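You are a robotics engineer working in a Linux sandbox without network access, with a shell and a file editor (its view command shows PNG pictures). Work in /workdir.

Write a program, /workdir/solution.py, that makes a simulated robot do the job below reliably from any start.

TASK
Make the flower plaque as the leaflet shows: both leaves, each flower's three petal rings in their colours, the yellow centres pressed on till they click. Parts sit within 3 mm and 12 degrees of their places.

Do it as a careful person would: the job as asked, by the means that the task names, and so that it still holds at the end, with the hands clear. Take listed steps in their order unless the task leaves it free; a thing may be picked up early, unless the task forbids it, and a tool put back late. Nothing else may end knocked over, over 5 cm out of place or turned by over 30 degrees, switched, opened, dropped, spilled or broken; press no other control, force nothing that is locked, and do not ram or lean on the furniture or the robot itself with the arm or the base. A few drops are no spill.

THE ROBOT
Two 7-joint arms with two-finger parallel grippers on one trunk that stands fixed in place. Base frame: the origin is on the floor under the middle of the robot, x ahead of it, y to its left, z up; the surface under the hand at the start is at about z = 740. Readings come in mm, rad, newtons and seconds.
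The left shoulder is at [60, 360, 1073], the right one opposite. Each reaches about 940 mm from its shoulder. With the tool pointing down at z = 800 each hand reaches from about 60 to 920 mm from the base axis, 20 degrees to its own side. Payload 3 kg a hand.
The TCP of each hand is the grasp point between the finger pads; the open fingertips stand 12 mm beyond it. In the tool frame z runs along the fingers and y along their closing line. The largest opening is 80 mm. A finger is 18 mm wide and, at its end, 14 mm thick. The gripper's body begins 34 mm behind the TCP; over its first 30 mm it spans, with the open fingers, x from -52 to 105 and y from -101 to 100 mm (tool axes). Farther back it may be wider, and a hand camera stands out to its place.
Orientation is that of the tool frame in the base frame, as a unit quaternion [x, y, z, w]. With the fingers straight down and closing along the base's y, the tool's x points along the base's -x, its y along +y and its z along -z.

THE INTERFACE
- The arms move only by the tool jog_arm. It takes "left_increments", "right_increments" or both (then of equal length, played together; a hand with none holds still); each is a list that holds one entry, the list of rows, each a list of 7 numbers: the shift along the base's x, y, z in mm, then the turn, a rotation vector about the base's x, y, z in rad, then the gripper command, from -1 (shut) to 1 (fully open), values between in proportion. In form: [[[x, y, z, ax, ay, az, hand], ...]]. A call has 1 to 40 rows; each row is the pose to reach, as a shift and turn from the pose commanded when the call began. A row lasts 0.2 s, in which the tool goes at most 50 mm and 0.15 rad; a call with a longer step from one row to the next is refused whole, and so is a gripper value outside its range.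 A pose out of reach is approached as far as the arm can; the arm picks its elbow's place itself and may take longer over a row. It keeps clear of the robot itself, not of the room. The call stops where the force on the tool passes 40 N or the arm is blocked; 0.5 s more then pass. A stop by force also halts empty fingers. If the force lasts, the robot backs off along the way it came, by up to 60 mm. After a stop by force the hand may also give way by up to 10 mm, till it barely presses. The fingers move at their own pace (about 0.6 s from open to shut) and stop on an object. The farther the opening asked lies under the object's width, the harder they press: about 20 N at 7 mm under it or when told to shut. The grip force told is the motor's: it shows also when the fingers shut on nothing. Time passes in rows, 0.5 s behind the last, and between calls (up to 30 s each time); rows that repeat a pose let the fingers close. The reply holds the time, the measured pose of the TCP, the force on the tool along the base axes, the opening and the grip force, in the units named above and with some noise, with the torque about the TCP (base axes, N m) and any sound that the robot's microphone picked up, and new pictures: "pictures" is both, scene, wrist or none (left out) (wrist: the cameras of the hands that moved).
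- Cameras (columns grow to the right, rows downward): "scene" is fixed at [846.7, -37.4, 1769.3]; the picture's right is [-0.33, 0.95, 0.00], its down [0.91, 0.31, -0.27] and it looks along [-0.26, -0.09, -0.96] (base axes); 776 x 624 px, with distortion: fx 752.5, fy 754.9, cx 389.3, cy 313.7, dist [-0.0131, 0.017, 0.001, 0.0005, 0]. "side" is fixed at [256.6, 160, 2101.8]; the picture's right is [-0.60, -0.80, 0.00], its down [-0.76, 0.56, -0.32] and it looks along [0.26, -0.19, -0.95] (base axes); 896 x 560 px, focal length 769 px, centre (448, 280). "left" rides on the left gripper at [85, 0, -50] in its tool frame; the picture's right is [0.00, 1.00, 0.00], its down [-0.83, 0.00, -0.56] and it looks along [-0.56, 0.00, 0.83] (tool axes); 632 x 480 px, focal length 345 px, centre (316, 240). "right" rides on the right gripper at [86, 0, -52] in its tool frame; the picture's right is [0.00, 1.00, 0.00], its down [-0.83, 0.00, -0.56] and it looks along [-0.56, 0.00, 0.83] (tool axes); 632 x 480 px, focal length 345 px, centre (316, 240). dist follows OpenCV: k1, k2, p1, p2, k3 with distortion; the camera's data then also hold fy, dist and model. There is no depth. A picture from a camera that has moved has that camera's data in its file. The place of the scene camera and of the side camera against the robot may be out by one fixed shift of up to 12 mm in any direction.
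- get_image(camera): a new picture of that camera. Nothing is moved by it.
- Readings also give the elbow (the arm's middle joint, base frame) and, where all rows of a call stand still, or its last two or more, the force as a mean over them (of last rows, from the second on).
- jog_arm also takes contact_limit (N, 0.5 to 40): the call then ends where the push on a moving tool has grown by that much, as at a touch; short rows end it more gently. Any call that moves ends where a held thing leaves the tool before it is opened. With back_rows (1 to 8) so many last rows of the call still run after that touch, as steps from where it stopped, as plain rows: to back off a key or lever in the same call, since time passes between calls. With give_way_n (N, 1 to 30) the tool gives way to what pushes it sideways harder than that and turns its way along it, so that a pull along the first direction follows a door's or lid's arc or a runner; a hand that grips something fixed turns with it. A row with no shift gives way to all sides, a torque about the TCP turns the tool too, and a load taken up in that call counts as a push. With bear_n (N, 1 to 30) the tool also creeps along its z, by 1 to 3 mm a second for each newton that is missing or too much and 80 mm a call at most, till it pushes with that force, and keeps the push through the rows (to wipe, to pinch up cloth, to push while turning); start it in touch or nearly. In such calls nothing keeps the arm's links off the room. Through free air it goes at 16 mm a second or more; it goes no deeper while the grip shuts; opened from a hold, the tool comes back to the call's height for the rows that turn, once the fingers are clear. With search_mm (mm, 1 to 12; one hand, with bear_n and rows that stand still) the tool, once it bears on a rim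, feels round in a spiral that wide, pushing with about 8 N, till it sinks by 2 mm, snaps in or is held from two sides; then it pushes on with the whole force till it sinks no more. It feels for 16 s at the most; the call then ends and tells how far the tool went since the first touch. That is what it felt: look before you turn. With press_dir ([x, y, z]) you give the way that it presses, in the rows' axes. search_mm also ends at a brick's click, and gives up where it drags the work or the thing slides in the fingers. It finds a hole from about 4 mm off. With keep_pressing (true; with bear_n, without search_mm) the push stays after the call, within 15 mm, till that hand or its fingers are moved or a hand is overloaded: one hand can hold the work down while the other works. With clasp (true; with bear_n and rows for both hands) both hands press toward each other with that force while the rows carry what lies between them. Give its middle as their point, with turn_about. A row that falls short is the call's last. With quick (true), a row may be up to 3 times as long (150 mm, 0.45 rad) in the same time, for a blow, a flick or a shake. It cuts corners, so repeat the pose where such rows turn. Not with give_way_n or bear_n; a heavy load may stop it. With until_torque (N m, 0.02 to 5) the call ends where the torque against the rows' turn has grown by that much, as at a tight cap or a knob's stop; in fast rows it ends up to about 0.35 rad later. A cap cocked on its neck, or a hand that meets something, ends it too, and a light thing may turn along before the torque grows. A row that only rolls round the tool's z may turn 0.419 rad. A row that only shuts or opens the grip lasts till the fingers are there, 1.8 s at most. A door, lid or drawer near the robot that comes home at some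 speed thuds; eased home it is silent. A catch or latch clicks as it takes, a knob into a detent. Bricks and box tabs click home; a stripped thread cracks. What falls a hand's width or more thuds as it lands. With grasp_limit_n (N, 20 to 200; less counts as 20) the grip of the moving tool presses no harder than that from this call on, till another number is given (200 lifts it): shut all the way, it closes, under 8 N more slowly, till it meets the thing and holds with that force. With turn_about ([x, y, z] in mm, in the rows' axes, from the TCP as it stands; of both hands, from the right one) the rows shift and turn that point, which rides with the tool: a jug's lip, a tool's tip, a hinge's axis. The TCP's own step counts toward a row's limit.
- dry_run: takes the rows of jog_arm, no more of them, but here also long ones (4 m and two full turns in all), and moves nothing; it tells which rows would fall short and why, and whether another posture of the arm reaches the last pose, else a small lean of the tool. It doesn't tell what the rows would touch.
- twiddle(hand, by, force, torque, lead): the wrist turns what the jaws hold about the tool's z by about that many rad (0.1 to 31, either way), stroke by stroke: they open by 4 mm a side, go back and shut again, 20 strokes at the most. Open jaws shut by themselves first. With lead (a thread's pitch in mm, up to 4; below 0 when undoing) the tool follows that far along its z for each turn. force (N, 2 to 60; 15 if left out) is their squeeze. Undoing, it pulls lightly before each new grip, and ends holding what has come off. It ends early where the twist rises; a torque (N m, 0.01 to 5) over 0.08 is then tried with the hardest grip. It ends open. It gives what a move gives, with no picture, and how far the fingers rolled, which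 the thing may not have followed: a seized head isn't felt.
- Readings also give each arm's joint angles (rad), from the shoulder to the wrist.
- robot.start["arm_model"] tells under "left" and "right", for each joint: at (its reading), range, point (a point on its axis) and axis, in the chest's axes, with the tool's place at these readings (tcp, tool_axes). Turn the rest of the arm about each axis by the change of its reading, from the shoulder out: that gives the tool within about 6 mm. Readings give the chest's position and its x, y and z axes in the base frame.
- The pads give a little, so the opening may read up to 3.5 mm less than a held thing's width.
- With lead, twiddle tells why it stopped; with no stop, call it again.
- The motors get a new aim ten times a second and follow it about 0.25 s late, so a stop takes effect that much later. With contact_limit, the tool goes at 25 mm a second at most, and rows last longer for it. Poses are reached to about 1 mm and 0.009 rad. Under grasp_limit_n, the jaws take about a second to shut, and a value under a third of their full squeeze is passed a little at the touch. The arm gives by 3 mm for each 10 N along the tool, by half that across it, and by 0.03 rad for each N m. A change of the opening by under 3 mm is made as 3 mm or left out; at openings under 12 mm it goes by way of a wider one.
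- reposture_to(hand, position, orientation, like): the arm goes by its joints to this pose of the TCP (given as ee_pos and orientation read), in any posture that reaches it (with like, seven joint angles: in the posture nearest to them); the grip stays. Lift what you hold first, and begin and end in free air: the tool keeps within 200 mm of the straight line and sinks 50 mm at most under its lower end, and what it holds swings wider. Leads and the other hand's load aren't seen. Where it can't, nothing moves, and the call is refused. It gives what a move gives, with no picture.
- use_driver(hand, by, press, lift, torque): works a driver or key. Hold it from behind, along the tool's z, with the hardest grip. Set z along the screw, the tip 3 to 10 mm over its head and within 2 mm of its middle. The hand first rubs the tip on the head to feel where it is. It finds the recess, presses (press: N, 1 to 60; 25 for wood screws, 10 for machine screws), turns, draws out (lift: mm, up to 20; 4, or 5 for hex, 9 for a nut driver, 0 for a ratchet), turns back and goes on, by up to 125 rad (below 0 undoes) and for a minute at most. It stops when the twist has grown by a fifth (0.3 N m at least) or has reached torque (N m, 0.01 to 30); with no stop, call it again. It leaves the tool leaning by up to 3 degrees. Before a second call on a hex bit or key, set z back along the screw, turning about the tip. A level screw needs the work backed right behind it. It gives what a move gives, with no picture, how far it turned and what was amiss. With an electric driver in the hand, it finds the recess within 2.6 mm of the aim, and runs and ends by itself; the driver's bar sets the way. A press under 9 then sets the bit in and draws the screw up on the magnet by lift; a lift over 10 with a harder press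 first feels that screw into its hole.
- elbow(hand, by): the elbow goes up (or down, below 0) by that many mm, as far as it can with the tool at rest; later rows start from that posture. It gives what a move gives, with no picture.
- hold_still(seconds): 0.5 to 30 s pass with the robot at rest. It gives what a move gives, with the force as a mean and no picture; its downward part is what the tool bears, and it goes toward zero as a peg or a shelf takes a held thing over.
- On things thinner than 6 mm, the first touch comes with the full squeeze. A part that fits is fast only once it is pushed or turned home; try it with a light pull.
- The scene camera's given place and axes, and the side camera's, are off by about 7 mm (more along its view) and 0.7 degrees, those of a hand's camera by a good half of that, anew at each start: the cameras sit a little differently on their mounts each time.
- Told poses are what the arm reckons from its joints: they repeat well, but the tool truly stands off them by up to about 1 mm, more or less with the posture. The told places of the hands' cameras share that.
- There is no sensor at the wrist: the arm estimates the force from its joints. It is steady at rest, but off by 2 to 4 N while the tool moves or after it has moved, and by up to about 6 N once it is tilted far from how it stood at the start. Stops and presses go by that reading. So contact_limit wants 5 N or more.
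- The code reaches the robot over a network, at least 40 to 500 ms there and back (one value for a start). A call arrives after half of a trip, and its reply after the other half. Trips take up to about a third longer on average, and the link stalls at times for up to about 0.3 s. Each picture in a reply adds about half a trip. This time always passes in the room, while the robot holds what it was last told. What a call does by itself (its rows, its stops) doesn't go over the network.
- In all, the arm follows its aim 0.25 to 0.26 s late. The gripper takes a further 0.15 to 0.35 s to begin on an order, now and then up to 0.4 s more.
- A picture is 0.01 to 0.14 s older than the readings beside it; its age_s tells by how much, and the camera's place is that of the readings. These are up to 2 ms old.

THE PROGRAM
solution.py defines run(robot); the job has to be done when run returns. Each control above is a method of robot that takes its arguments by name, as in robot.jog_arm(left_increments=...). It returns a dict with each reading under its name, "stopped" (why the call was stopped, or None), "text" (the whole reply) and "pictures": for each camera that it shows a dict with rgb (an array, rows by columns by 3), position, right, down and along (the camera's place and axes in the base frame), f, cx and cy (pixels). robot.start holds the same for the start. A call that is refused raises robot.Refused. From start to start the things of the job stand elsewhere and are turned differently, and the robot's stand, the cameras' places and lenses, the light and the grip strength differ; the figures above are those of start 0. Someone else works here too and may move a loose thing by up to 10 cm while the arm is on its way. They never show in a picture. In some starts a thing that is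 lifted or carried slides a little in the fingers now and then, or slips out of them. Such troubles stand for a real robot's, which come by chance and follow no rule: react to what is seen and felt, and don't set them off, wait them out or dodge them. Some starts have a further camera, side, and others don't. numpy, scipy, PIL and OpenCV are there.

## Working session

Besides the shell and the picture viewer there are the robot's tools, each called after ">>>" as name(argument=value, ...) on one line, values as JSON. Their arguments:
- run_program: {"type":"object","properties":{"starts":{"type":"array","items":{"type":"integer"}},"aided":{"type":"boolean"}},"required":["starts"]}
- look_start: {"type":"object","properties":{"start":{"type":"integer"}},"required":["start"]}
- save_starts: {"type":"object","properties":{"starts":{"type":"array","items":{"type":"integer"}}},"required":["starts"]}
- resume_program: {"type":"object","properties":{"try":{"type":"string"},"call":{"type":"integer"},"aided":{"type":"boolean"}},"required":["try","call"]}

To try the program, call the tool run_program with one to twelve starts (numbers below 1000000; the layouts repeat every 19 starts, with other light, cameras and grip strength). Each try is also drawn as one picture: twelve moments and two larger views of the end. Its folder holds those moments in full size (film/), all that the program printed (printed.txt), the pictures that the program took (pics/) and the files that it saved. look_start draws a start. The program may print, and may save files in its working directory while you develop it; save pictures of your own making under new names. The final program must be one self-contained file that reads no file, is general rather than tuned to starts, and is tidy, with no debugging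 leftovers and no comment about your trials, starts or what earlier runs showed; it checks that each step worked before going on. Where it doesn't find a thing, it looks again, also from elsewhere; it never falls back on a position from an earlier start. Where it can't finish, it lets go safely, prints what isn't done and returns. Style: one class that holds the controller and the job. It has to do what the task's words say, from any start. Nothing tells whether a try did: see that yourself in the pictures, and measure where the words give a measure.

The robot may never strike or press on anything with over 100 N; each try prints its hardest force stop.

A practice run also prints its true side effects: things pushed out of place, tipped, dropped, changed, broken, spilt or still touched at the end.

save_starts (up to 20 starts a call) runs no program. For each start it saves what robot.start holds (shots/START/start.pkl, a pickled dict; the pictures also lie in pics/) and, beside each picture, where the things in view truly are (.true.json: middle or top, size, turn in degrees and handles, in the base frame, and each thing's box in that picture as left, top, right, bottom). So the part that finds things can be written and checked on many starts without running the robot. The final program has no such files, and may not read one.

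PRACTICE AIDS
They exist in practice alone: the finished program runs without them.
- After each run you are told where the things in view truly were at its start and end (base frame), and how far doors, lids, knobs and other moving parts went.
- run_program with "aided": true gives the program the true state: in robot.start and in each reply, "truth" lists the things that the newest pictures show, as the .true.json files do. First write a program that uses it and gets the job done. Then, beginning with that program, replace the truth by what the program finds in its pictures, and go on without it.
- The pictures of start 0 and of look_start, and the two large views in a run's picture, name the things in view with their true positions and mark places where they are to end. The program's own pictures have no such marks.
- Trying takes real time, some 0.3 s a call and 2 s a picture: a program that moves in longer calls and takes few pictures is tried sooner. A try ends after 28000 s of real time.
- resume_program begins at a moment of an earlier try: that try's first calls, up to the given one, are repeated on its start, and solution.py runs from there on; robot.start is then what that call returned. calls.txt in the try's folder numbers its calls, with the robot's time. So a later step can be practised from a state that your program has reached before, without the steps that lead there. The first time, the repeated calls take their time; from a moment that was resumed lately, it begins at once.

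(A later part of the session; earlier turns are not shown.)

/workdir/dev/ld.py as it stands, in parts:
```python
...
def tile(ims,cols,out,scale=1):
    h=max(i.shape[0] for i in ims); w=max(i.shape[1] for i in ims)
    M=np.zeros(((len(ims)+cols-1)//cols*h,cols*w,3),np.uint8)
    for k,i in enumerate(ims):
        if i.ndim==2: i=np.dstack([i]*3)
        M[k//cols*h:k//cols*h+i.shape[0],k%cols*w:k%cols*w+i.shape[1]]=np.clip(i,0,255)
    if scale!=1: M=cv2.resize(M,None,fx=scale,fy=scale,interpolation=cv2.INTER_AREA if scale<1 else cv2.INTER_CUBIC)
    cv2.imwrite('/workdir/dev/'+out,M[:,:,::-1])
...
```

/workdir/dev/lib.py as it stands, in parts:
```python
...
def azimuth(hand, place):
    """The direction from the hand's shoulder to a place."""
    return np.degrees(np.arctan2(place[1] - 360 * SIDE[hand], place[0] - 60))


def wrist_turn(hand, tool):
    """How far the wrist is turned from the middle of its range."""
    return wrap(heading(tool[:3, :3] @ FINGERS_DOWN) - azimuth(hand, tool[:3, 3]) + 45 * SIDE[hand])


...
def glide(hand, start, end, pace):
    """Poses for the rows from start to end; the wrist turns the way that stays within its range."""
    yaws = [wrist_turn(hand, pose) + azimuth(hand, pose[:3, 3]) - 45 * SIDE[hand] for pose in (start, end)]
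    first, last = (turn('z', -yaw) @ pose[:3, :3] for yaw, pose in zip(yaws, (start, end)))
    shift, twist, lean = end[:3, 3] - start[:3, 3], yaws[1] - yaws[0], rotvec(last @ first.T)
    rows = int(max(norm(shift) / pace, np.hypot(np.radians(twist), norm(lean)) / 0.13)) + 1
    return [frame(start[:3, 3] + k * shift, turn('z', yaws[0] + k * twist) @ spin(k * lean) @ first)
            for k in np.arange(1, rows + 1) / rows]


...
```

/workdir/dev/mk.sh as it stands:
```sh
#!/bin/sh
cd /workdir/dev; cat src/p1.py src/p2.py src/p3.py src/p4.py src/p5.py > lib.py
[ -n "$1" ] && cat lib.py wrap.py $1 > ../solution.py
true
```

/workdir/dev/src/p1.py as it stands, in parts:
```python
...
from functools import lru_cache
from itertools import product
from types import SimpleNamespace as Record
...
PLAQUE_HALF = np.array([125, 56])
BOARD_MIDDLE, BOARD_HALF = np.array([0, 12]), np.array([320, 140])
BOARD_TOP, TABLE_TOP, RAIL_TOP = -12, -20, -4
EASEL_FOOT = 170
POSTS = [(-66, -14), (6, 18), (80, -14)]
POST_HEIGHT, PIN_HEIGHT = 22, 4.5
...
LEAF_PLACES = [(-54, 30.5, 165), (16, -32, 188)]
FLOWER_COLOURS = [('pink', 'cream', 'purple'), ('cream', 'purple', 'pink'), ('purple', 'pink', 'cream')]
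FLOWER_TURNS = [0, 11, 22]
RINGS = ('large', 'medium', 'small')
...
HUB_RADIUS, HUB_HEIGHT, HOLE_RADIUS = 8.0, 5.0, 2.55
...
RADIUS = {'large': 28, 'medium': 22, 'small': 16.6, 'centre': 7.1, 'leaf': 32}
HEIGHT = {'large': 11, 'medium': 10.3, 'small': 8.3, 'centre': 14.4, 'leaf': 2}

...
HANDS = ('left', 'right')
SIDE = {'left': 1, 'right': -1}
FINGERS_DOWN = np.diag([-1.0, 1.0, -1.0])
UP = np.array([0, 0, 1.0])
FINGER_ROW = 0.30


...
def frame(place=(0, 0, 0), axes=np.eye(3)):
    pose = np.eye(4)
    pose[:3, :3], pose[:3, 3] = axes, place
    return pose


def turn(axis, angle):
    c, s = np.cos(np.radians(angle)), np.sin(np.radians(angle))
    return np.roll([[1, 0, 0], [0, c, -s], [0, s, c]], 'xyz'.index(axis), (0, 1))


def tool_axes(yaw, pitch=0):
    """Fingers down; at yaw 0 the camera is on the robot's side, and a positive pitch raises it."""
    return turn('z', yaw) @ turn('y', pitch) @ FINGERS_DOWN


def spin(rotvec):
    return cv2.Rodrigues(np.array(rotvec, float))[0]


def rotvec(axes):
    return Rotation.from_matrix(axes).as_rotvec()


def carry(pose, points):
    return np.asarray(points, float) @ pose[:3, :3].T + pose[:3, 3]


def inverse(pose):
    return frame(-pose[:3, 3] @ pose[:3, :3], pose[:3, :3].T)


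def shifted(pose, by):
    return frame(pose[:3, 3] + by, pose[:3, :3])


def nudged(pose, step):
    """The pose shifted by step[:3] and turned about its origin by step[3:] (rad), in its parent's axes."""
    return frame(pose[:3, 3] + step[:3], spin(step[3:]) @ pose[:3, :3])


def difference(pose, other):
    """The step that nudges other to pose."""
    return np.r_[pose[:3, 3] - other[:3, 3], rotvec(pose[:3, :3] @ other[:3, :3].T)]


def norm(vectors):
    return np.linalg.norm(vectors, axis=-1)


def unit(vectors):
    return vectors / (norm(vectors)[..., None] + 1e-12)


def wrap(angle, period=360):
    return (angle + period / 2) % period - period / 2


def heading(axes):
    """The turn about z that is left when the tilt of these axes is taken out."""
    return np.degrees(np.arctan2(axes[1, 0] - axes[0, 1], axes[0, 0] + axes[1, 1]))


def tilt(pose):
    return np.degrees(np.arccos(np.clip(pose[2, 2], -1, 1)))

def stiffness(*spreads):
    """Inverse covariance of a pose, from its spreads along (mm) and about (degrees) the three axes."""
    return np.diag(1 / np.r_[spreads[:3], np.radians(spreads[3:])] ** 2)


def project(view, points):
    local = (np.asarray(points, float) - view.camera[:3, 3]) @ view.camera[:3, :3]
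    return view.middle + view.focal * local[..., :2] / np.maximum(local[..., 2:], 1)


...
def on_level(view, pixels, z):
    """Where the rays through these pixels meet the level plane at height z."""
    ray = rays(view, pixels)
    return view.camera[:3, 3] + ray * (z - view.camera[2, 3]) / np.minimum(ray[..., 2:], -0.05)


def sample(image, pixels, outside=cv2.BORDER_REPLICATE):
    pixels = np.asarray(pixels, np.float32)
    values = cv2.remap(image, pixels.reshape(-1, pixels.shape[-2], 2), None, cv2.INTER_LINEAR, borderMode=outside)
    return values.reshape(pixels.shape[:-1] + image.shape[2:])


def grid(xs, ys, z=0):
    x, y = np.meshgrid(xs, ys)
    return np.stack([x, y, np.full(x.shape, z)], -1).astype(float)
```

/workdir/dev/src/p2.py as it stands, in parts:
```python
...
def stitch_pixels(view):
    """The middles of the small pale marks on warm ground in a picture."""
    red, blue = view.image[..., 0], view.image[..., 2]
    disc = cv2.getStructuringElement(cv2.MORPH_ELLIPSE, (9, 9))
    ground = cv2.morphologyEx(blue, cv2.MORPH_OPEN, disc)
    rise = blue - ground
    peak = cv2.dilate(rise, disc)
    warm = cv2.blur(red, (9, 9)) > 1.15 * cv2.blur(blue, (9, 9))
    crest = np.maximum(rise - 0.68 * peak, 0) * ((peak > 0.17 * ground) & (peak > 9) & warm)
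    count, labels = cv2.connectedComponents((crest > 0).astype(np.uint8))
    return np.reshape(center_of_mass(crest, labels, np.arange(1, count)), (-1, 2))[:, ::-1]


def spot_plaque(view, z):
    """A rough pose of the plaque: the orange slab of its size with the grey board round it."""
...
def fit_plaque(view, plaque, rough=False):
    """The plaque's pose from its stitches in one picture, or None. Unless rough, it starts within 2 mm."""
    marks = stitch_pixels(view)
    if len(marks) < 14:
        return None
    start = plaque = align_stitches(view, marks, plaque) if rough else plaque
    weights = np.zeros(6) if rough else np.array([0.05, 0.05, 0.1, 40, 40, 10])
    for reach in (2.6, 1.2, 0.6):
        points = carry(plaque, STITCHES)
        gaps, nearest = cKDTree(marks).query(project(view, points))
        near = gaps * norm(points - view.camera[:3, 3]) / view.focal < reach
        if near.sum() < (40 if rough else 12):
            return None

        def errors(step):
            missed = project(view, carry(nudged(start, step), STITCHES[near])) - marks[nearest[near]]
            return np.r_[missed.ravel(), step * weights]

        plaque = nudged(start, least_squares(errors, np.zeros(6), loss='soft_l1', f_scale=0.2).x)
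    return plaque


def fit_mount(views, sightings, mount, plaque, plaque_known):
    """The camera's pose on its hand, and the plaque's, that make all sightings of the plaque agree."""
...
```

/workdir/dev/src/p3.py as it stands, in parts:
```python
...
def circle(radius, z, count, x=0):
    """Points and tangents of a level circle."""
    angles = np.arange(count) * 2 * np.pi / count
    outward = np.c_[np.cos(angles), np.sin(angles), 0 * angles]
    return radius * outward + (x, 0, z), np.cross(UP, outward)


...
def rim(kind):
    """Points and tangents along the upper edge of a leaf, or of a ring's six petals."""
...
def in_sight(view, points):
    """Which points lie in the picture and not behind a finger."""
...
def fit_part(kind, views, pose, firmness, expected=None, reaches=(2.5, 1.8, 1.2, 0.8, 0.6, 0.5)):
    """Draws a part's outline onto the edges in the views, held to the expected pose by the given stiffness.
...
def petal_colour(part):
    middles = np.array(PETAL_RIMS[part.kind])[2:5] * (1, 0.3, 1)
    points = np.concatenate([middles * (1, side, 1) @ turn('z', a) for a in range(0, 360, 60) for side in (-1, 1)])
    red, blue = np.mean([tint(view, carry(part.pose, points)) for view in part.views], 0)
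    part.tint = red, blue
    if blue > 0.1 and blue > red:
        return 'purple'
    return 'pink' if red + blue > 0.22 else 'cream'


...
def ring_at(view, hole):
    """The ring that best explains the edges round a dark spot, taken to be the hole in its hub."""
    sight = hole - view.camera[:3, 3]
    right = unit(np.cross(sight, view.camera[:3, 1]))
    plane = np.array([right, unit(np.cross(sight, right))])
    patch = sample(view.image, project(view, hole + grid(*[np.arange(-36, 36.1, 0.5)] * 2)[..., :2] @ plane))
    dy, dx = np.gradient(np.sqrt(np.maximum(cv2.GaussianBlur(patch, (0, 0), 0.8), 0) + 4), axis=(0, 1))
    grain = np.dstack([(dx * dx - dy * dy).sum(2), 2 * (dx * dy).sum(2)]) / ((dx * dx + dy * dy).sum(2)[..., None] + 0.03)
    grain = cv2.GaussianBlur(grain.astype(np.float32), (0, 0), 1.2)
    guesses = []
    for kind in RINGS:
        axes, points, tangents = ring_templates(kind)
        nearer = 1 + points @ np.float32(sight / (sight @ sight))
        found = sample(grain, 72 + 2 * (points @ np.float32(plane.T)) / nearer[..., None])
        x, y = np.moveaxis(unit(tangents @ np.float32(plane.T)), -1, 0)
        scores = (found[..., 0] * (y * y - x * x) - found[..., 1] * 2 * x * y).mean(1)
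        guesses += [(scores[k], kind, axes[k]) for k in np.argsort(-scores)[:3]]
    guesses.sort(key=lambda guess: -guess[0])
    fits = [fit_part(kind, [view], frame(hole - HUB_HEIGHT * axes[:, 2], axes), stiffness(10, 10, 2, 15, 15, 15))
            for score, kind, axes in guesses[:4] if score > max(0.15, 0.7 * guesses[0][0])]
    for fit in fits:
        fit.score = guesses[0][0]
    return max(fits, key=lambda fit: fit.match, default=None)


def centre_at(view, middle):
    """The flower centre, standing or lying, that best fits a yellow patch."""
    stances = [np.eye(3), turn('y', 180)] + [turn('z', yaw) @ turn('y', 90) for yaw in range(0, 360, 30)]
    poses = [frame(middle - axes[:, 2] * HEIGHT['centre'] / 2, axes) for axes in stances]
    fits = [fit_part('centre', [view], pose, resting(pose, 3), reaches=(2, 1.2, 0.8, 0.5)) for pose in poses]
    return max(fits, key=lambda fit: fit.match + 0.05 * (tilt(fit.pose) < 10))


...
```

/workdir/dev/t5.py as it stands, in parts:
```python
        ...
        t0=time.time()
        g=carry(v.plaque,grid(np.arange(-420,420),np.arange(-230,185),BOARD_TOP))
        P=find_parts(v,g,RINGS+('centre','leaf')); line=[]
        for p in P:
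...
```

View /workdir/dev/m1.png

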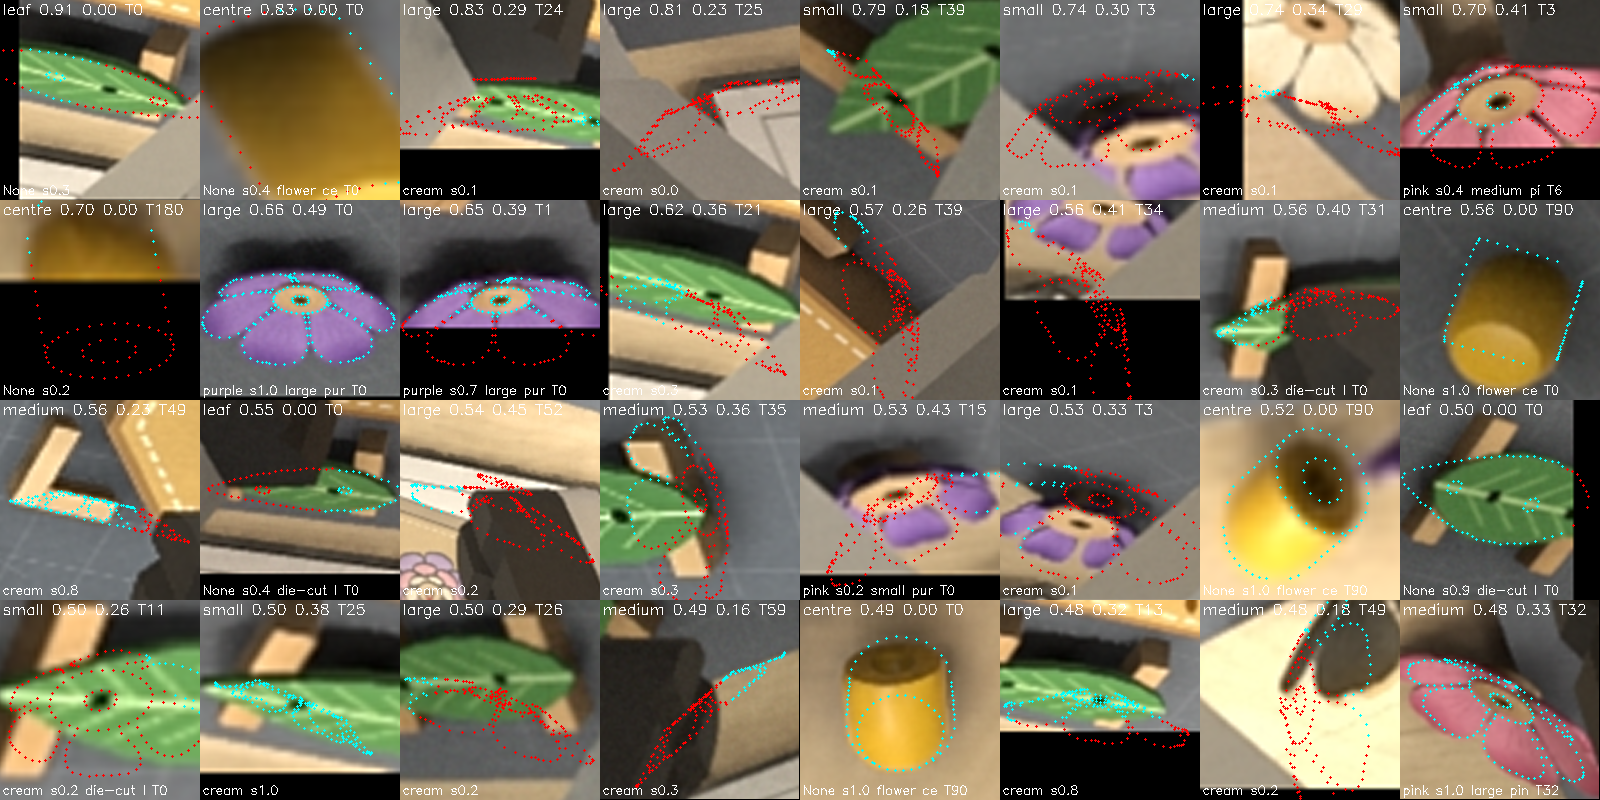

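```bash
cd /workdir/dev; python - <<'E'
s=open('src/p3.py').read()
a=s.index("def centre_at")
s=s[:a]+'''def centre_at(view, middles):
    """The flower centre, standing or lying, that best fits a yellow patch whose middle is one of these."""
    stances = [np.eye(3), turn('y', 180)] + [turn('z', yaw) @ turn('y', 90) for yaw in range(0, 360, 30)]
    poses = [frame(middle - axes[:, 2] * HEIGHT['centre'] / 2, axes) for axes in stances for middle in middles]
    fits = [fit_part('centre', [view], pose, resting(1), reaches=(2, 1.2, 0.8, 0.5)) for pose in poses]
    return max(fits, key=lambda fit: fit.match + 0.05 * (tilt(fit.pose) < 10))


def leaf_at(view, middles, direction):
    poses = [frame(middle, turn('z', direction + flip)) @ frame((3, 0, -HEIGHT['leaf']))
             for flip in (0, 180) for middle in middles]
    return max((fit_part('leaf', [view], pose, resting(3, 8)) for pose in poses), key=lambda fit: fit.match)


def resting(height_spread, tilt_spread=1):
    """The stiffness that keeps a part's height and tilt as they are, and lets it slide and turn."""
    return stiffness(20, 20, height_spread, tilt_spread, tilt_spread, 30)


def blobs(mask, least, most):
    count, labels, boxes, _ = cv2.connectedComponentsWithStats(mask.astype(np.uint8))
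    return [np.argwhere(labels == k) for k in range(1, count) if least <= boxes[k, 4] <= most]


def dark_spots(light, warmth):
    """The cells of each small dark spot in warm surroundings, the darkest first."""
    light = cv2.GaussianBlur(light, (0, 0), 0.6)
    around = [np.roll(light, step, (0, 1)) for step in np.round(circle(4.6, 0, 10)[0][:, :2]).astype(int)]
    depth = (np.sort(around, 0)[1] - light) * (cv2.blur(warmth, (9, 9)) > 0.15)
    spots = np.argwhere((depth > 0.2) & (depth == cv2.dilate(depth, np.ones((7, 7)))))
    for row, column in sorted(spots, key=lambda spot: -depth[tuple(spot)])[:50]:
        corner = np.maximum([row - 3, column - 3], 0)
        yield np.argwhere(depth[corner[0]:row + 4, corner[1]:column + 4] > 0.5 * depth[row, column]) + corner


def slant(view, pose):
    """The angle between a part's axis and the line of sight."""
    return np.degrees(np.arccos(unit(view.camera[:3, 3] - pose[:3, 3]) @ pose[:3, 2]))


def convincing(part):
    if part.kind == 'centre':
        return part.shown > 0.9 and part.match > 0.4
    return part.shown > 0.8 and part.match > 0.55 and slant(part.views[0], part.pose) < 63


def find_parts(view, plaque, middle, half):
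    """The parts that a view shows in a box of the plaque's frame."""
    ground = carry(plaque, grid(*[np.arange(m - h, m + h) for m, h in zip(middle, half)], BOARD_TOP + 6))
    top = np.maximum(sample(view.image, project(view, ground), cv2.BORDER_CONSTANT), 0) + 4
    red, green, blue = np.log(top).transpose(2, 0, 1)
    parts = []

    def places(cells, above):
        """Where a patch may be, if it is so far above one of the surfaces that lie about there."""
        place = ground[cells[:, 0], cells[:, 1]].mean(0)
        if slant(view, frame(place)) > 58 or not in_sight(view, place[None])[0]:
            return []
        levels = np.unique(height_at(bare_scene(), carry(inverse(plaque), place) + circle(13, 0, 8)[0]))
        return [on_level(view, project(view, place), plaque[2, 3] + level + above) for level in levels if level <= 0]

    for cells in dark_spots((red + green) / 2, red - blue):
        for hole in np.mean(holes, 0, keepdims=True) if (holes := places(cells, HUB_HEIGHT + 1)) else []:
            if all(norm(part.pose[:2, 3] - hole[:2]) > 0.8 * RADIUS[part.kind] for part in parts):
                ring = ring_at(view, hole)
                if ring and convincing(ring):
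                    ring.colour = petal_colour(ring)
                    parts.append(ring)
    yellow = np.uint8((green - blue > 0.85) & (red - green > -0.05) & (red - green < 0.6))
    for cells in blobs(cv2.morphologyEx(yellow, cv2.MORPH_OPEN, disc(7)), 80, 600):
        if middles := places(cells, RADIUS['centre']):
            parts.append(centre_at(view, middles))
    leafy = np.uint8((green - red > 0.15) & (green - blue > 0.25))
    for cells in blobs(cv2.morphologyEx(leafy, cv2.MORPH_CLOSE, disc(5)), 600, 2000):
        if middles := places(cells, HEIGHT['leaf'] + 4):
            x, y = np.linalg.eigh(np.cov(ground[cells[:, 0], cells[:, 1], :2].T))[1][:, 1]
            parts.append(leaf_at(view, middles, np.degrees(np.arctan2(y, x))))
    return list(filter(convincing, parts))


'''
s=s.replace("""    for fit in fits:
        fit.score = guesses[0][0]
""","").replace("if score > max(0.15, 0.7 * guesses[0][0])","if score > max(0.22, 0.7 * guesses[0][0])")
s=s.replace("""    if blue > 0.1 and blue > red:
        return 'purple'
    return 'pink' if red + blue > 0.22 else 'cream'""","""    if red + blue < 0.14:
        return 'cream'
    return 'purple' if blue > 0.65 * red else 'pink'""")
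open('src/p3.py','w').write(s)
s=open('src/p2.py').read()
s=s.replace("""    disc = cv2.getStructuringElement(cv2.MORPH_ELLIPSE, (9, 9))
    ground = cv2.morphologyEx(blue, cv2.MORPH_OPEN, disc)""","""    ground = cv2.morphologyEx(blue, cv2.MORPH_OPEN, disc(9))""").replace("cv2.dilate(rise, disc)","cv2.dilate(rise, disc(9))")
s=s.replace("np.array([0.05, 0.05, 0.1, 40, 40, 10])","np.array([0.25, 0.25, 0.6, 140, 140, 30])")
open('src/p2.py','w').write(s)
s=open('src/p1.py').read()
s=s.replace("def grid(xs","def disc(size):\n    return cv2.getStructuringElement(cv2.MORPH_ELLIPSE, (size, size))\n\n\ndef grid(xs")
s=s.replace("FINGER_ROW = 0.30\n","FINGERTIP = 12\nTRAVEL_HEIGHT = 68\n")
s=s.replace("HEIGHT = {'large'","WIDTH = {'large': 52, 'medium': 41, 'small': 31, 'centre': 14, 'leaf': 27.7}\nHEIGHT = {'large'")
s=s.replace("EASEL_FOOT = 170\n","RAILS = [(-77, 105), (-33, 105), (33, 105), (77, 105)]\nEASEL_FOOT = 170\n")
s=s.replace('''def heading(axes):
    """The turn about z that is left when the tilt of these axes is taken out."""
    return np.degrees(np.arctan2(axes[1, 0] - axes[0, 1], axes[0, 0] + axes[1, 1]))


def tilt(pose):
    return np.degrees(np.arccos(np.clip(pose[2, 2], -1, 1)))''','''def heading(axes):
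    """The turn about z that is left when the tilt of these axes is taken out."""
    return np.degrees(np.arctan2(axes[..., 1, 0] - axes[..., 0, 1], axes[..., 0, 0] + axes[..., 1, 1]))


def tilt(axes):
    return np.degrees(np.arccos(np.clip(axes[..., 2, 2], -1, 1)))''')
open('src/p1.py','w').write(s)
E
cat > src/p4.py <<'E'
# --------------------------------------------------------------------------------------- reach and room
def azimuth(hand, place):
    """The direction from the hand's shoulder to a place."""
    return np.degrees(np.arctan2(place[..., 1] - 360 * SIDE[hand], place[..., 0] - 60))


def wrist_turn(hand, tools):
    """How far the wrist is turned from the middle of its range."""
    return wrap(heading(tools[..., :3, :3] @ FINGERS_DOWN) - azimuth(hand, tools[..., :3, 3]) + 45 * SIDE[hand])


def spare_reach(hand, tools):
    """How much farther the arm could stretch or turn at these poses; below zero where it is out of range."""
    axis = tools[..., :3, 2]
    arm = tools[..., :3, 3] - 207 * axis - (60, 360 * SIDE[hand], 1073)
    along = (arm * axis).sum(-1)
    stretch = np.hypot(along, norm(arm - along[..., None] * axis) - 88)
    return np.min([719 - stretch, stretch - 200, 162 - np.abs(wrist_turn(hand, tools))], 0)


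def glide(hand, start, end, pace):
    """Poses for the rows from start to end; the wrist turns the way that stays within its range."""
    yaws = [wrist_turn(hand, pose) + azimuth(hand, pose[:3, 3]) - 45 * SIDE[hand] for pose in (start, end)]
    first, last = (turn('z', -yaw) @ pose[:3, :3] for yaw, pose in zip(yaws, (start, end)))
    shift, twist, lean = end[:3, 3] - start[:3, 3], yaws[1] - yaws[0], rotvec(last @ first.T)
    rows = int(max(norm(shift) / pace, (abs(np.radians(twist)) + norm(lean)) / 0.14)) + 1
    return [frame(start[:3, 3] + k * shift, turn('z', yaws[0] + k * twist) @ spin(k * lean) @ first)
            for k in np.arange(1, rows + 1) / rows]


SCENE_CORNER = np.array([-520, -400])


@lru_cache
def bare_scene():
    """The heights of table, board, rails, plaque and easel, on a 1 mm grid of the plaque's frame."""
    points = grid(np.arange(1040), np.arange(800))[..., :2] + SCENE_CORNER
    heights = np.full(points.shape[:2], TABLE_TOP, np.float32)
    blocks = [(BOARD_MIDDLE, BOARD_HALF, BOARD_TOP), ((0, 0), PLAQUE_HALF + 9, RAIL_TOP), ((0, 0), PLAQUE_HALF, 0)]
    for middle, half, top in blocks + [(rail, (4, 21), RAIL_TOP) for rail in RAILS]:
        heights[(np.abs(points - middle) <= half).all(-1)] = top
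    easel = np.minimum(TABLE_TOP + 1.73 * (points[..., 1] - EASEL_FOOT), 245)
    return np.where(np.abs(points[..., 0]) < 300, np.maximum(heights, easel), heights).astype(np.float32)


def height_at(heights, points):
    cells = np.clip(np.round(points[..., :2] - SCENE_CORNER).astype(int), 0, np.array(heights.shape[::-1]) - 1)
    return heights[cells[..., 1], cells[..., 0]]


def hull(kind):
    """Points that span a part."""
    if kind == 'centre':
        return np.concatenate([circle(RADIUS[kind], z, 12)[0] for z in (0, HEIGHT[kind])])
    return np.concatenate([rim(kind)[0][::2], rim(kind)[0][::4] * (1, 1, 0) if kind == 'leaf' else circle(HUB_RADIUS, 0, 12)[0]])


def scene_with(things):
    """The heights of the scene with the posts and these point sets in it, each grown a little."""
    heights = bare_scene().copy()
    for points in things + [circle(3, POST_HEIGHT, 8)[0] + (*post, 0) for post in POSTS]:
        cover = np.zeros(heights.shape, np.uint8)
        cv2.fillConvexPoly(cover, cv2.convexHull(np.int32(np.round(points[:, :2] - SCENE_CORNER))), 1)
        heights[cover > 0] = np.maximum(heights[cover > 0], points[:, 2].max())
    return cv2.dilate(heights, np.ones((3, 3)))


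@lru_cache
def hand_points(jaws):
    """Points on the low surfaces of a hand with this opening; all but the fingertips stand a little proud."""
    fingers = [(x, y, FINGERTIP) for x in range(-9, 10, 3) for y in (-3, 0, 4, 8, 11, 14)]
    fingers += [(x, y, z) for x in (-11, 0, 11) for y, z in ((18, 2), (21, -10), (25, -22))]
    fingers = np.array(fingers) + (0, jaws / 2, 0)
    palm = [(x, y, z) for x, z in ((-16, -30), (16, -30), (-28, -56), (28, -56)) for y in range(-104, 105, 13)]
    block_and_camera = [(x, y, z) for x, z in ((-54, -34), (-40, -34), (92, -39), (110, -66)) for y in (-18, 0, 18)]
    wrist = list(product((-60, 60), (-60, 60), (-120, -220)))
    return np.concatenate([fingers, fingers * (1, -1, 1), palm, block_and_camera, wrist])


def clearance(heights, tools, jaws):
    """For tool poses in the plaque's frame, how far the hand stays above the scene."""
    points = hand_points(jaws) @ tools[..., :3, :3].swapaxes(-1, -2) + tools[..., None, :3, 3]
    return (points[..., 2] - height_at(heights, points)).min(-1)


def grip_pose(point, axes, offset, depth):
    """The tool pose that has this point between the pads: offset along their width, depth above their tips."""
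    return frame(point - axes @ (offset, 0, FINGERTIP - depth), axes)


@lru_cache
def grips(kind, upright):
    """Ways to hold a part: the tool's poses in the part's frame, and what speaks against each."""
    pitches = range(-40, 41, 8)
    if kind == 'leaf':
        ways = [(grip_pose((-5, 0, 0), tool_axes(yaw), 0, depth), cost)
                for yaw in (0, 180) for depth, cost in ((1.0, 0), (-0.9, 8))]
    elif kind in RINGS:
        level = (0, 0, HEIGHT[kind] - 0.6)
        ways = [(grip_pose(level, tool_axes(yaw, pitch), offset, depth + abs(pitch) / 16),
                 abs(wrap(yaw, 60)) / 20 + abs(pitch) / 30 + abs(offset) / 4 + 1.2 * (4 - depth))
                for yaw, pitch, offset, depth in product(range(0, 360, 10), pitches, (-4, 0, 4), (2.2, 3, 4))]
    elif upright:
        ways = [(grip_pose((0, 0, 9), tool_axes(yaw, pitch), 0, depth), abs(pitch) / 20 + (2.5 - depth))
                for yaw, pitch, depth in product(range(0, 360, 15), pitches, (1.2, 2.5))]
    else:
        ways = [(grip_pose((0, 0, 6.5), tool_axes(yaw, side * pitch), side * offset, depth),
                 pitch / 4 + abs(offset) / 4 + (4 - depth) / 2)
                for yaw, side, pitch, offset, depth in product(range(0, 360, 5), (-1, 1), range(46, 181, 4), (-4, 0, 4), (2.5, 4))]
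    return np.array([pose for pose, _ in ways]), np.array([cost for _, cost in ways])


def leaflet_steps():
    """The parts in the leaflet's order, each with its pose on the plaque and the height of what it goes over."""
    steps = [Record(name=f'leaf {k + 1}', kind='leaf', colour=None, place=frame((x, y, 0), turn('z', yaw)),
                    peg=PIN_HEIGHT, period=360) for k, (x, y, yaw) in enumerate(LEAF_PLACES)]
    for (level, kind), k in product(enumerate(RINGS + ('centre',)), range(3)):
        colour = FLOWER_COLOURS[k][level] if kind in RINGS else None
        name = f'the {kind} {colour} ring' if colour else f'centre {k + 1}'
        place = frame((*POSTS[k], level * HUB_HEIGHT), turn('z', FLOWER_TURNS[k] + 30 * level))
        steps.append(Record(name=name, kind=kind, colour=colour, place=place, peg=POST_HEIGHT - level * HUB_HEIGHT,
                            period=60 if colour else 20))
    return steps


E
cat > src/p5.py <<'E'
# ---------------------------------------------------------------------------------------------- the job
class PlaqueMaker:
    """Drives both arms and holds what is known of the work. A setback raises RuntimeError.

    The right hand puts every part in place. A part that it cannot reach, or cannot hold squarely where it
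    lies, is first set down level on a free spot of the board.
    """

    def __init__(self, robot):
        self.robot = robot
        self.reply = robot.start
        self.aim = {hand: self.tool(hand) for hand in HANDS}
        self.jaws = {hand: 80.0 for hand in HANDS}
        self.mount = {hand: self.told_mount(hand) for hand in HANDS}
        self.white = {hand: np.ones(3) for hand in HANDS}
        self.working = None
        self.clicks = 0
        self.plaque = None
        self.loose = []
        self.done = []
        self.held = None
        self.failed_grasps = []

    # ---- moving
    def tool(self, hand):
        return frame(self.reply[f'{hand}_ee_pos'], Rotation.from_quat(self.reply[f'{hand}_orientation']).as_matrix())

    def move(self, hand, *stops, pace=45, rest=1, picture=False, **limits):
        """Goes through the stops in straight lines. Returns why the robot stopped early, or None."""
        stops = [self.aim[hand], *stops]
        poses = [pose for start, end in zip(stops, stops[1:]) for pose in glide(hand, start, end, pace)]
        poses += [stops[-1]] * rest
        grip = float(np.clip(self.jaws[hand] / 40 - 1, -1, 1))
        while poses:
            rows = [difference(pose, self.aim[hand]).tolist() + [grip] for pose in poses[:40]]
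            rows = list(takewhile(lambda row: norm(row[3:6]) < 2.9, rows))
            goal, poses = poses[len(rows) - 1], poses[len(rows):]
            pictures = 'wrist' if picture and not poses else 'none'
            self.reply = self.robot.jog_arm(**{f'{hand}_increments': [rows]}, pictures=pictures, **limits)
            self.clicks += any(line.startswith('heard') and ('snap' in line or 'click' in line)
                               for line in self.reply['text'].splitlines())
            miss = difference(self.tool(hand), goal)
            short = norm(miss[:3]) > 3 or norm(miss[3:]) > 0.03
            self.aim[hand] = nudged(goal, miss * (1 if short or self.reply['stopped'] else 0.25))
            if self.reply['stopped']:
                return self.reply['stopped']
        return None

    def set_jaws(self, hand, opening):
        self.jaws[hand] = opening
        self.move(hand, rest=4)

    def travel(self, hand, goal, picture=False):
        """Goes up, across at a height that clears everything, and down to the goal."""
        if self.working != hand:
            self.park('left' if hand == 'right' else 'right')
            self.working = hand
        ends = self.aim[hand], goal
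        heights = None if self.plaque is None else self.scene()
        for floor in range(TRAVEL_HEIGHT, 300, 20):
            if heights is None:
                break
            ends = [shifted(end, UP * max(0, self.plaque[2, 3] + floor - end[2, 3])) for end in ends]
            if self.room(heights, np.array(glide(hand, *ends, 15)), 80).min() > 15:
                break
        stopped = self.move(hand, *ends, goal, rest=2, picture=picture)
        if stopped:
            raise RuntimeError(f'the {hand} arm was stopped on its way: {stopped}')

    def park(self, hand):
        here = self.aim[hand]
        self.move(hand, shifted(here, UP * max(0, 880 - here[2, 3])), frame((420, 500 * SIDE[hand], 1040), tool_axes(0)))

    def scene(self, without=None):
        """The heights of everything on the table, as far as known, but for one loose part."""
        things = [carry(inverse(self.plaque) @ part.pose, hull(part.kind)) for part in self.loose if part is not without]
        return scene_with(things + [carry(step.place, hull(step.kind)) for step in self.done])

    def room(self, heights, tools, jaws):
        return clearance(heights, inverse(self.plaque) @ tools, jaws)

    def wrist_travel(self, hand, tools):
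        return np.abs(wrist_turn(hand, tools) - wrist_turn(hand, self.aim[hand]))

    # ---- looking
    def told_mount(self, hand):
        picture = self.robot.start['pictures'][hand]
        axes = np.c_[picture['right'], picture['down'], picture['along']]
        return inverse(self.tool(hand)) @ frame(picture['position'], Rotation.from_matrix(axes).as_matrix())

    def view(self, hand):
        """What the hand's camera shows now, with the grey of the board made neutral."""
        picture = (self.reply.get('pictures') or {}).get(hand) or self.robot.get_image(camera=hand)['pictures'][hand]
        image, focal, middle = picture['rgb'].astype(np.float32), picture['f'], np.array([picture['cx'], picture['cy']])
        if picture.get('dist') is not None:
            lens, ideal = (np.array([[focal, 0, middle[0]], [0, fy, middle[1]], [0, 0, 1]]) for fy in (picture['fy'], focal))
            image = cv2.undistort(image, lens, np.array(picture['dist']), None, ideal)
        image = cv2.GaussianBlur(image, (0, 0), 0.7) / self.white[hand].astype(np.float32)
        return Record(image=image, focal=focal, middle=middle, hand=hand, jaws=self.reply[f'{hand}_opening'],
                      tool=self.tool(hand), camera=self.tool(hand) @ self.mount[hand])

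    def look_from(self, hand, pose):
        self.travel(hand, pose, picture=True)
        return self.view(hand)

    def viewpoint(self, hand, target, distance, axes, off=28):
        """The tool pose whose camera sees the target from this distance, off degrees from the tool's axis."""
        eye = target - distance * axes @ turn('y', -off) @ UP
        return frame(eye - axes @ self.mount[hand][:3, 3], axes)

    def find_plaque(self):
        for x, y in (470, -170), (470, 60), (470, -400), (330, -170):
            rough = spot_plaque(self.look_from('right', frame((x, y, 1060), tool_axes(0))), 760)
            if rough is not None:
                closer = self.look_from('right', self.viewpoint('right', rough[:3, 3], 250, tool_axes(0)))
                plaque = fit_plaque(closer, rough, rough=True)
                if plaque is not None:
                    self.plaque = frame(plaque[:3, 3], turn('z', heading(plaque)))
                    return
        raise RuntimeError('the plaque is not in sight')

    def calibrate(self, hand, angles, distance, plaque_known):
        """Finds how the camera sits on the hand, and its tint, from views of the plaque at these angles."""
        views, sightings, tints = [], [], []
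        for yaw, pitch in angles:
            axes = tool_axes(azimuth(hand, self.plaque[:3, 3]) + yaw, pitch)
            view = self.look_from(hand, self.viewpoint(hand, self.plaque[:3, 3], distance, axes, 22))
            seen = fit_plaque(view, self.plaque, rough=True)
            if seen is not None:
                views.append(view)
                sightings.append(seen)
                beside = carry(seen, grid(np.arange(-100, 101, 4), [-80, -90, -100], BOARD_TOP))
                tints.append(np.median(sample(view.image, project(view, beside)), (0, 1)))
        if len(views) < (2 if plaque_known else 3):
            raise RuntimeError(f'the {hand} camera does not make out the plaque')
        self.mount[hand], plaque = fit_mount(views, sightings, self.mount[hand], self.plaque, plaque_known)
        self.white[hand] *= np.median(tints / np.mean(tints, 1, keepdims=True), 0)
        if not plaque_known:
            self.plaque = frame(plaque[:3, 3], turn('z', heading(plaque)))

    def survey_poses(self, wide=False):
        """Hands and poses from which the cameras look down on the whole board, or on the table round it too."""
        rows = [(-135, 0, 10, (300, 100, -100, -300)), (150, 165, 5, (-300, -100, 100, 300))]
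        if wide:
            rows = [(v, yaw, 15, range(420, -421, -140)) for v, yaw in ((-260, 0), (-60, 70), (110, 110))]
        poses = []
        for v, yaw, pitch, us in rows:
            for eye in carry(self.plaque, [(u, v, 235) for u in us]):
                hand = 'left' if eye[1] > -20 else 'right'
                axes = tool_axes(-SIDE[hand] * yaw, pitch)
                pose = frame(eye - axes @ self.mount[hand][:3, 3], axes)
                while spare_reach(hand, pose) < 10 and pose[0, 3] > 400:
                    pose = shifted(pose, (-10, 0, 0))
                poses.append((hand, pose))
        return sorted(poses, key=lambda each: each[0] != self.working)

    def notice(self, view, near=None):
        """Enters the loose parts that a view shows, all of them or those near a place, and returns them."""
        box = ((0, -70), (480, 250)) if near is None else (carry(inverse(self.plaque), near)[:2], (110, 110))
        parts = []
        for part in find_parts(view, self.plaque, *box):
            place = carry(inverse(self.plaque), part.pose[:3, 3])
            if place[1] > EASEL_FOOT + 10 and abs(place[0]) < 300 or any(
                    norm(place[:2] - step.place[:2, 3]) < 10 or part.colour and alike(part, step) for step in self.done):
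                continue
            parts.append(part)
            rivals = [other for other in self.loose if norm(middle_of(other) - middle_of(part)) < 13]
            if all(trust(part) > trust(other) for other in rivals):
                self.forget(*rivals)
                self.loose.append(part)
        return parts

    def forget(self, *parts):
        self.loose = [part for part in self.loose if all(part is not other for other in parts)]

    def close_view(self, part, earlier):
        """A new close view of a part, from a side that shows it well and differs from the earlier views."""
        target, heights, choices = middle_of(part), self.scene(), []
        facing = UP if part.kind == 'centre' else part.pose[:3, 2]
        for hand in HANDS:
            tools = np.array([self.viewpoint(hand, target, 150, tool_axes(yaw, pitch))
                              for yaw in range(0, 360, 20) for pitch in (-15, 0, 15, 30)])
            sights = unit((tools @ self.mount[hand])[:, :3, 3] - target)
            costs = np.abs(np.degrees(np.arccos(sights @ facing)) - (40 if earlier and facing is UP else 22)) / 10
            costs += self.wrist_travel(hand, tools) / 100 + 2 * (hand == 'left') + 2 * (hand != self.working)
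            for view in earlier:
                apart = np.degrees(np.arccos(np.clip(sights @ unit(view.camera[:3, 3] - target), -1, 1)))
                costs += np.maximum(0, 48 - apart) / 4
            costs[(spare_reach(hand, tools) < 12) | (self.room(heights, tools, 80) < 15)] = np.inf
            choices.append((costs.min(), hand, tools[costs.argmin()]))
        cost, hand, tool = min(choices, key=lambda choice: choice[0])
        if np.isinf(cost):
            raise RuntimeError('no camera can get near it')
        self.jaws[hand] = 80
        return self.look_from(hand, tool)

    def inspect(self, part):
        """Measures a loose part from close by. Returns it, or None where it is no longer there."""
        self.forget(part)
        views, fits = [], []
        while len(views) < (3 if fits and (part.kind == 'centre' or len(fits) < 2) else 2):
            views.append(self.close_view(part, views))
            there = [other for other in self.notice(views[-1], middle_of(part))
                     if alike(other, part) and norm(middle_of(other) - middle_of(part)) < 20]
            if there:
                part = max(there, key=trust)
                fits.append(part)
                level = self.settled(part)
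                if level:
                    fits = [level]
                    break
        else:
            poses = [fit.pose for fit in fits]
            if part.kind == 'centre':
                poses += [pose @ frame((0, 0, HEIGHT['centre']), turn('x', 180)) for pose in poses]
            fits = [fit_part(part.kind, views, pose, stiffness(9, 9, 9, 20, 20, 20)) for pose in poses]
        if not fits:
            return None
        best = max(fits, key=lambda fit: fit.match)
        best.colour = part.colour
        self.forget(*[other for other in self.loose
                      if norm(middle_of(other) - middle_of(best)) < 13 or best.colour and alike(other, best)])
        self.loose.append(best)
        return best

    def settled(self, part):
        """The part fitted anew as resting level on what is under it, or None where it does not."""
        local = inverse(self.plaque) @ part.pose
        under = height_at(bare_scene(), carry(local, hull(part.kind) if part.kind == 'leaf' else np.zeros((1, 3)))).max()
        if tilt(local) > 4 or abs(local[2, 3] - under) > 4:
            return None
        pixel = project(part.views[-1], middle_of(part))
        middle = on_level(part.views[-1], pixel, self.plaque[2, 3] + under + HEIGHT[part.kind] / 2)
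        pose = frame(middle - UP * HEIGHT[part.kind] / 2, turn('z', heading(part.pose)))
        level = fit_part(part.kind, part.views[-1:], pose, resting(0.05, 0.1), reaches=(1.2, 0.8, 0.6, 0.5))
        return level if level.match > max(0.55, part.match - 0.12) else None

    def locate(self, step, last_place):
        """Finds and measures the part for a step; where it is not as last seen, the table is searched anew."""
        searches = self.survey_poses()
        searches.sort(key=lambda each: norm((each[1] @ self.mount[each[0]])[:2, 3] - last_place[:2]))
        searches += self.survey_poses(wide=True)
        for _ in range(60):
            known = [part for part in self.loose if alike(part, step)]
            if known:
                part = self.inspect(max(known, key=lambda each: trust(each) if each.colour else
                                        -norm(middle_of(each) - last_place)))
                if part:
                    return part
            elif searches:
                hand, pose = searches.pop(0)
                self.jaws[hand] = 80
                self.notice(self.look_from(hand, pose))
        raise LookupError('it is nowhere to be seen')

    # ---- picking up and setting down
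    def seated_tools(self, step, in_hand, plaque):
        """The tool poses that have a held part in its place, one for each turn of it that looks the same."""
        turns = np.array([frame(axes=turn('z', yaw)) for yaw in range(0, 360, step.period)])
        return plaque @ step.place @ turns @ inverse(in_hand)

    def plan_grasp(self, part, step):
        """The best hand, tool pose and opening to take a part with, and whether it can go straight to its place."""
        ways, faults = grips(part.kind, tilt(part.pose) < 30)
        tools = part.pose @ ways
        keep = tools[:, 2, 2] < -np.cos(np.radians(48))
        if part.kind == 'centre' and 30 < tilt(part.pose) < 150:
            keep &= np.abs(tools[:, 2, 1]) < 0.045
        ways, faults, tools = ways[keep], faults[keep], tools[keep]
        if not keep.any():
            raise RuntimeError('it lies so that it cannot be taken')
        square = ways[:, 2, 2] < -0.985
        if part.kind == 'leaf':
            square = np.array([spare_reach('right', self.seated_tools(step, inverse(way), self.plaque))[0] > 2 for way in ways])
        heights, choices = self.scene(without=part), []
        for play in 7, 4:
            jaws = round(min(2 * RADIUS[part.kind], WIDTH[part.kind] + 2) + 2 * play)
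            room = self.room(heights, tools, jaws)
            for hand in HANDS:
                spare = np.minimum(spare_reach(hand, tools), spare_reach(hand, tools @ STAND_OFF))
                direct = square & (hand == 'right')
                costs = faults + 2.5 * np.maximum(0, 3 - room) + (7 - play) / 3 + (180 - tilt(tools)) / 40 + 2 * ~direct
                costs += np.maximum(0, 25 - spare) / 20 + self.wrist_travel(hand, tools) / 200 + (hand != self.working)
                for failed in self.failed_grasps:
                    costs += 2 * (np.abs(tools - failed)[:, :3] < (0.2, 0.2, 0.2, 8)).all((1, 2))
                costs[(spare < 3) | (room < 0.7)] = np.inf
                k = costs.argmin()
                choices.append(Record(cost=costs[k], hand=hand, way=ways[k], jaws=jaws, direct=direct[k], room=room[k]))
        best = min(choices, key=lambda choice: choice.cost)
        if np.isinf(best.cost):
            raise RuntimeError('there is no room or reach to take it')
        return best

    def pick(self, part, step):
        """Takes a part up. Returns whether it is held so that it can go straight to its place."""
        grasp = self.plan_grasp(part, step)
        hand, kind = grasp.hand, part.kind
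        self.failed_grasps.append(part.pose @ grasp.way)
        self.jaws[hand] = grasp.jaws
        view = self.look_from(hand, part.pose @ grasp.way @ STAND_OFF)
        if norm(difference(view.tool, part.pose @ grasp.way @ STAND_OFF) * (1, 1, 1, 80, 80, 80)) > 5:
            raise RuntimeError('the arm falls short of it')
        firmness = stiffness(2, 2, 0.05, 0.1, 0.1, 3) if len(part.views) == 1 else stiffness(*[0.15] * 3, *[0.5] * 3)
        now = fit_part(kind, [view], part.pose, firmness, reaches=(1.8, 1.2, 0.8, 0.5))
        if now.match < 0.4 or norm(middle_of(now) - middle_of(part)) > 2.5:
            raise RuntimeError('it is no longer where it was')
        tool = now.pose @ grasp.way
        feel_for_ground = kind == 'leaf' and grasp.room < 1.5
        self.move(hand, tool @ frame((0, 0, -26)), pace=25, rest=0)
        stopped = self.move(hand, shifted(tool, -3 * UP * feel_for_ground), pace=3, contact_limit=6)
        if stopped and norm(self.tool(hand)[:3, 3] - tool[:3, 3]) > 2:
            raise RuntimeError('the fingers met something on the way down')
        self.set_jaws(hand, GRIP_OPENING[kind])
        in_hand = inverse(self.tool(hand)) @ now.pose
        in_hand[1, 3] -= carry(in_hand, (0, 0, HEIGHT[kind] / 2))[1]
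        self.forget(part)
        self.held = Record(hand=hand, kind=kind, colour=part.colour, pose=in_hand, home=part.pose)
        self.check_hold()
        self.move(hand, shifted(self.aim[hand], 25 * UP), pace=10, rest=0)
        self.check_hold()
        self.failed_grasps.pop()
        return grasp.direct

    def holding(self):
        held = self.held
        return held and self.reply[f'{held.hand}_opening'] > max(GRIP_OPENING[held.kind] + 1.5, 0.6 * WIDTH[held.kind])

    def check_hold(self):
        if not self.holding():
            raise RuntimeError('it is not between the fingers')

    def measure_hold(self, view):
        """Finds in the hand's own picture how the part sits in the fingers now."""
        held = self.held
        self.check_hold()
        expected = view.tool @ held.pose
        axes = np.kron(np.eye(2), view.tool[:3, :3])
        firm, slack = (axes @ stiffness(*spreads) @ axes.T for spreads in ((0.5, 0.3, 0.15, 1, 2, 3), (5, 0.3, 5, 3, 15, 10)))
        fit = fit_part(held.kind, [view], expected, firm, reaches=(1.2, 0.8, 0.6, 0.5))
        starts = [nudged(expected, axes @ (x, 0, z, 0, np.radians(pitch), 0))
                  for x, z, pitch in product((-4, 0, 4), (-3, 0, 3, 6), (-14, 0, 14))]
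        slid = max((fit_part(held.kind, [view], start, slack, expected) for start in starts), key=lambda each: each.match)
        self.note = fit, slid
        if slid.match > fit.match + 0.1:
            fit = slid
        if fit.match < 0.3:
            raise RuntimeError('it does not show in the fingers as it should')
        held.pose = inverse(view.tool) @ fit.pose

    def plan_set_down(self):
        """The tool pose that sets the held part down as level as may be, where the right hand can take it."""
        held, heights = self.held, self.scene()
        here = self.aim[held.hand]
        spots = grid(np.arange(-290, 291, 10), np.arange(-110, 131, 10), BOARD_TOP).reshape(-1, 3)
        free = height_at(cv2.distanceTransform(np.uint8(heights == BOARD_TOP), cv2.DIST_L2, 5), spots) - RADIUS[held.kind]
        spots = carry(self.plaque, spots)
        spare = spare_reach('right', np.array([frame(spot, tool_axes(0)) for spot in spots]))
        costs = norm(spots - here[:3, 3]) / 100 + np.maximum(0, 25 - free) / 3 + np.maximum(0, 60 - spare) / 15
        order = [k for k in np.argsort(costs) if free[k] > 4 and spare[k] > 15][:60]
        spots, costs = spots[order], costs[order]
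        upright = rotvec_between(held.pose[:3, 2], -UP)
        choices = []
        for share, yaw in product(np.linspace(1, 0, 19), range(0, 360, 20)):
            axes = tool_axes(yaw) @ spin(share * upright)
            part = axes @ held.pose[:3]
            lowest = carry(frame(part[:, 3], part[:, :3]), hull(held.kind))[:, 2].min()
            tools = np.tile(frame(axes=axes), (len(spots), 1, 1))
            tools[:, :3, 3] = spots - part[:, 3] * (1, 1, 0) + UP * (0.7 - lowest)
            lift = np.maximum(0, 1.2 - self.room(heights, tools, round(WIDTH[held.kind]) + 12))
            tools[:, 2, 3] += lift
            total = costs + lift + tilt(part[:, :3]) / 4 + (180 - tilt(axes)) / 12 + self.wrist_travel(held.hand, tools) / 200
            total[(spare_reach(held.hand, tools) < 12) | (tilt(axes) < 132)] = np.inf
            if len(spots):
                choices.append((total.min(), tools[total.argmin()]))
        cost, tool = min(choices, key=lambda choice: choice[0], default=(np.inf, None))
        if np.isinf(cost):
            raise RuntimeError('there is no free spot to set it down')
        return tool

    def set_down(self):
        """Lays the held part on the board, a leaf back where it lay, and notes it there."""
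        held = self.held
        if held.kind == 'leaf':
            tool = shifted(held.home @ inverse(held.pose), 1.5 * UP)
        else:
            tool = self.plan_set_down()
        self.travel(held.hand, shifted(tool, 25 * UP))
        self.check_hold()
        self.move(held.hand, tool, pace=3, contact_limit=6)
        pose = self.tool(held.hand) @ held.pose
        self.release()
        self.loose.append(Record(kind=held.kind, colour=held.colour, pose=frame(pose[:3, 3]), match=1, views=[]))

    def release(self, picture=False):
        """Opens the fingers a little and draws the hand away."""
        hand = self.held.hand
        self.set_jaws(hand, self.reply[f'{hand}_opening'] + 9)
        self.held = None
        self.move(hand, shifted(self.aim[hand], 12 * UP), pace=6, rest=0)
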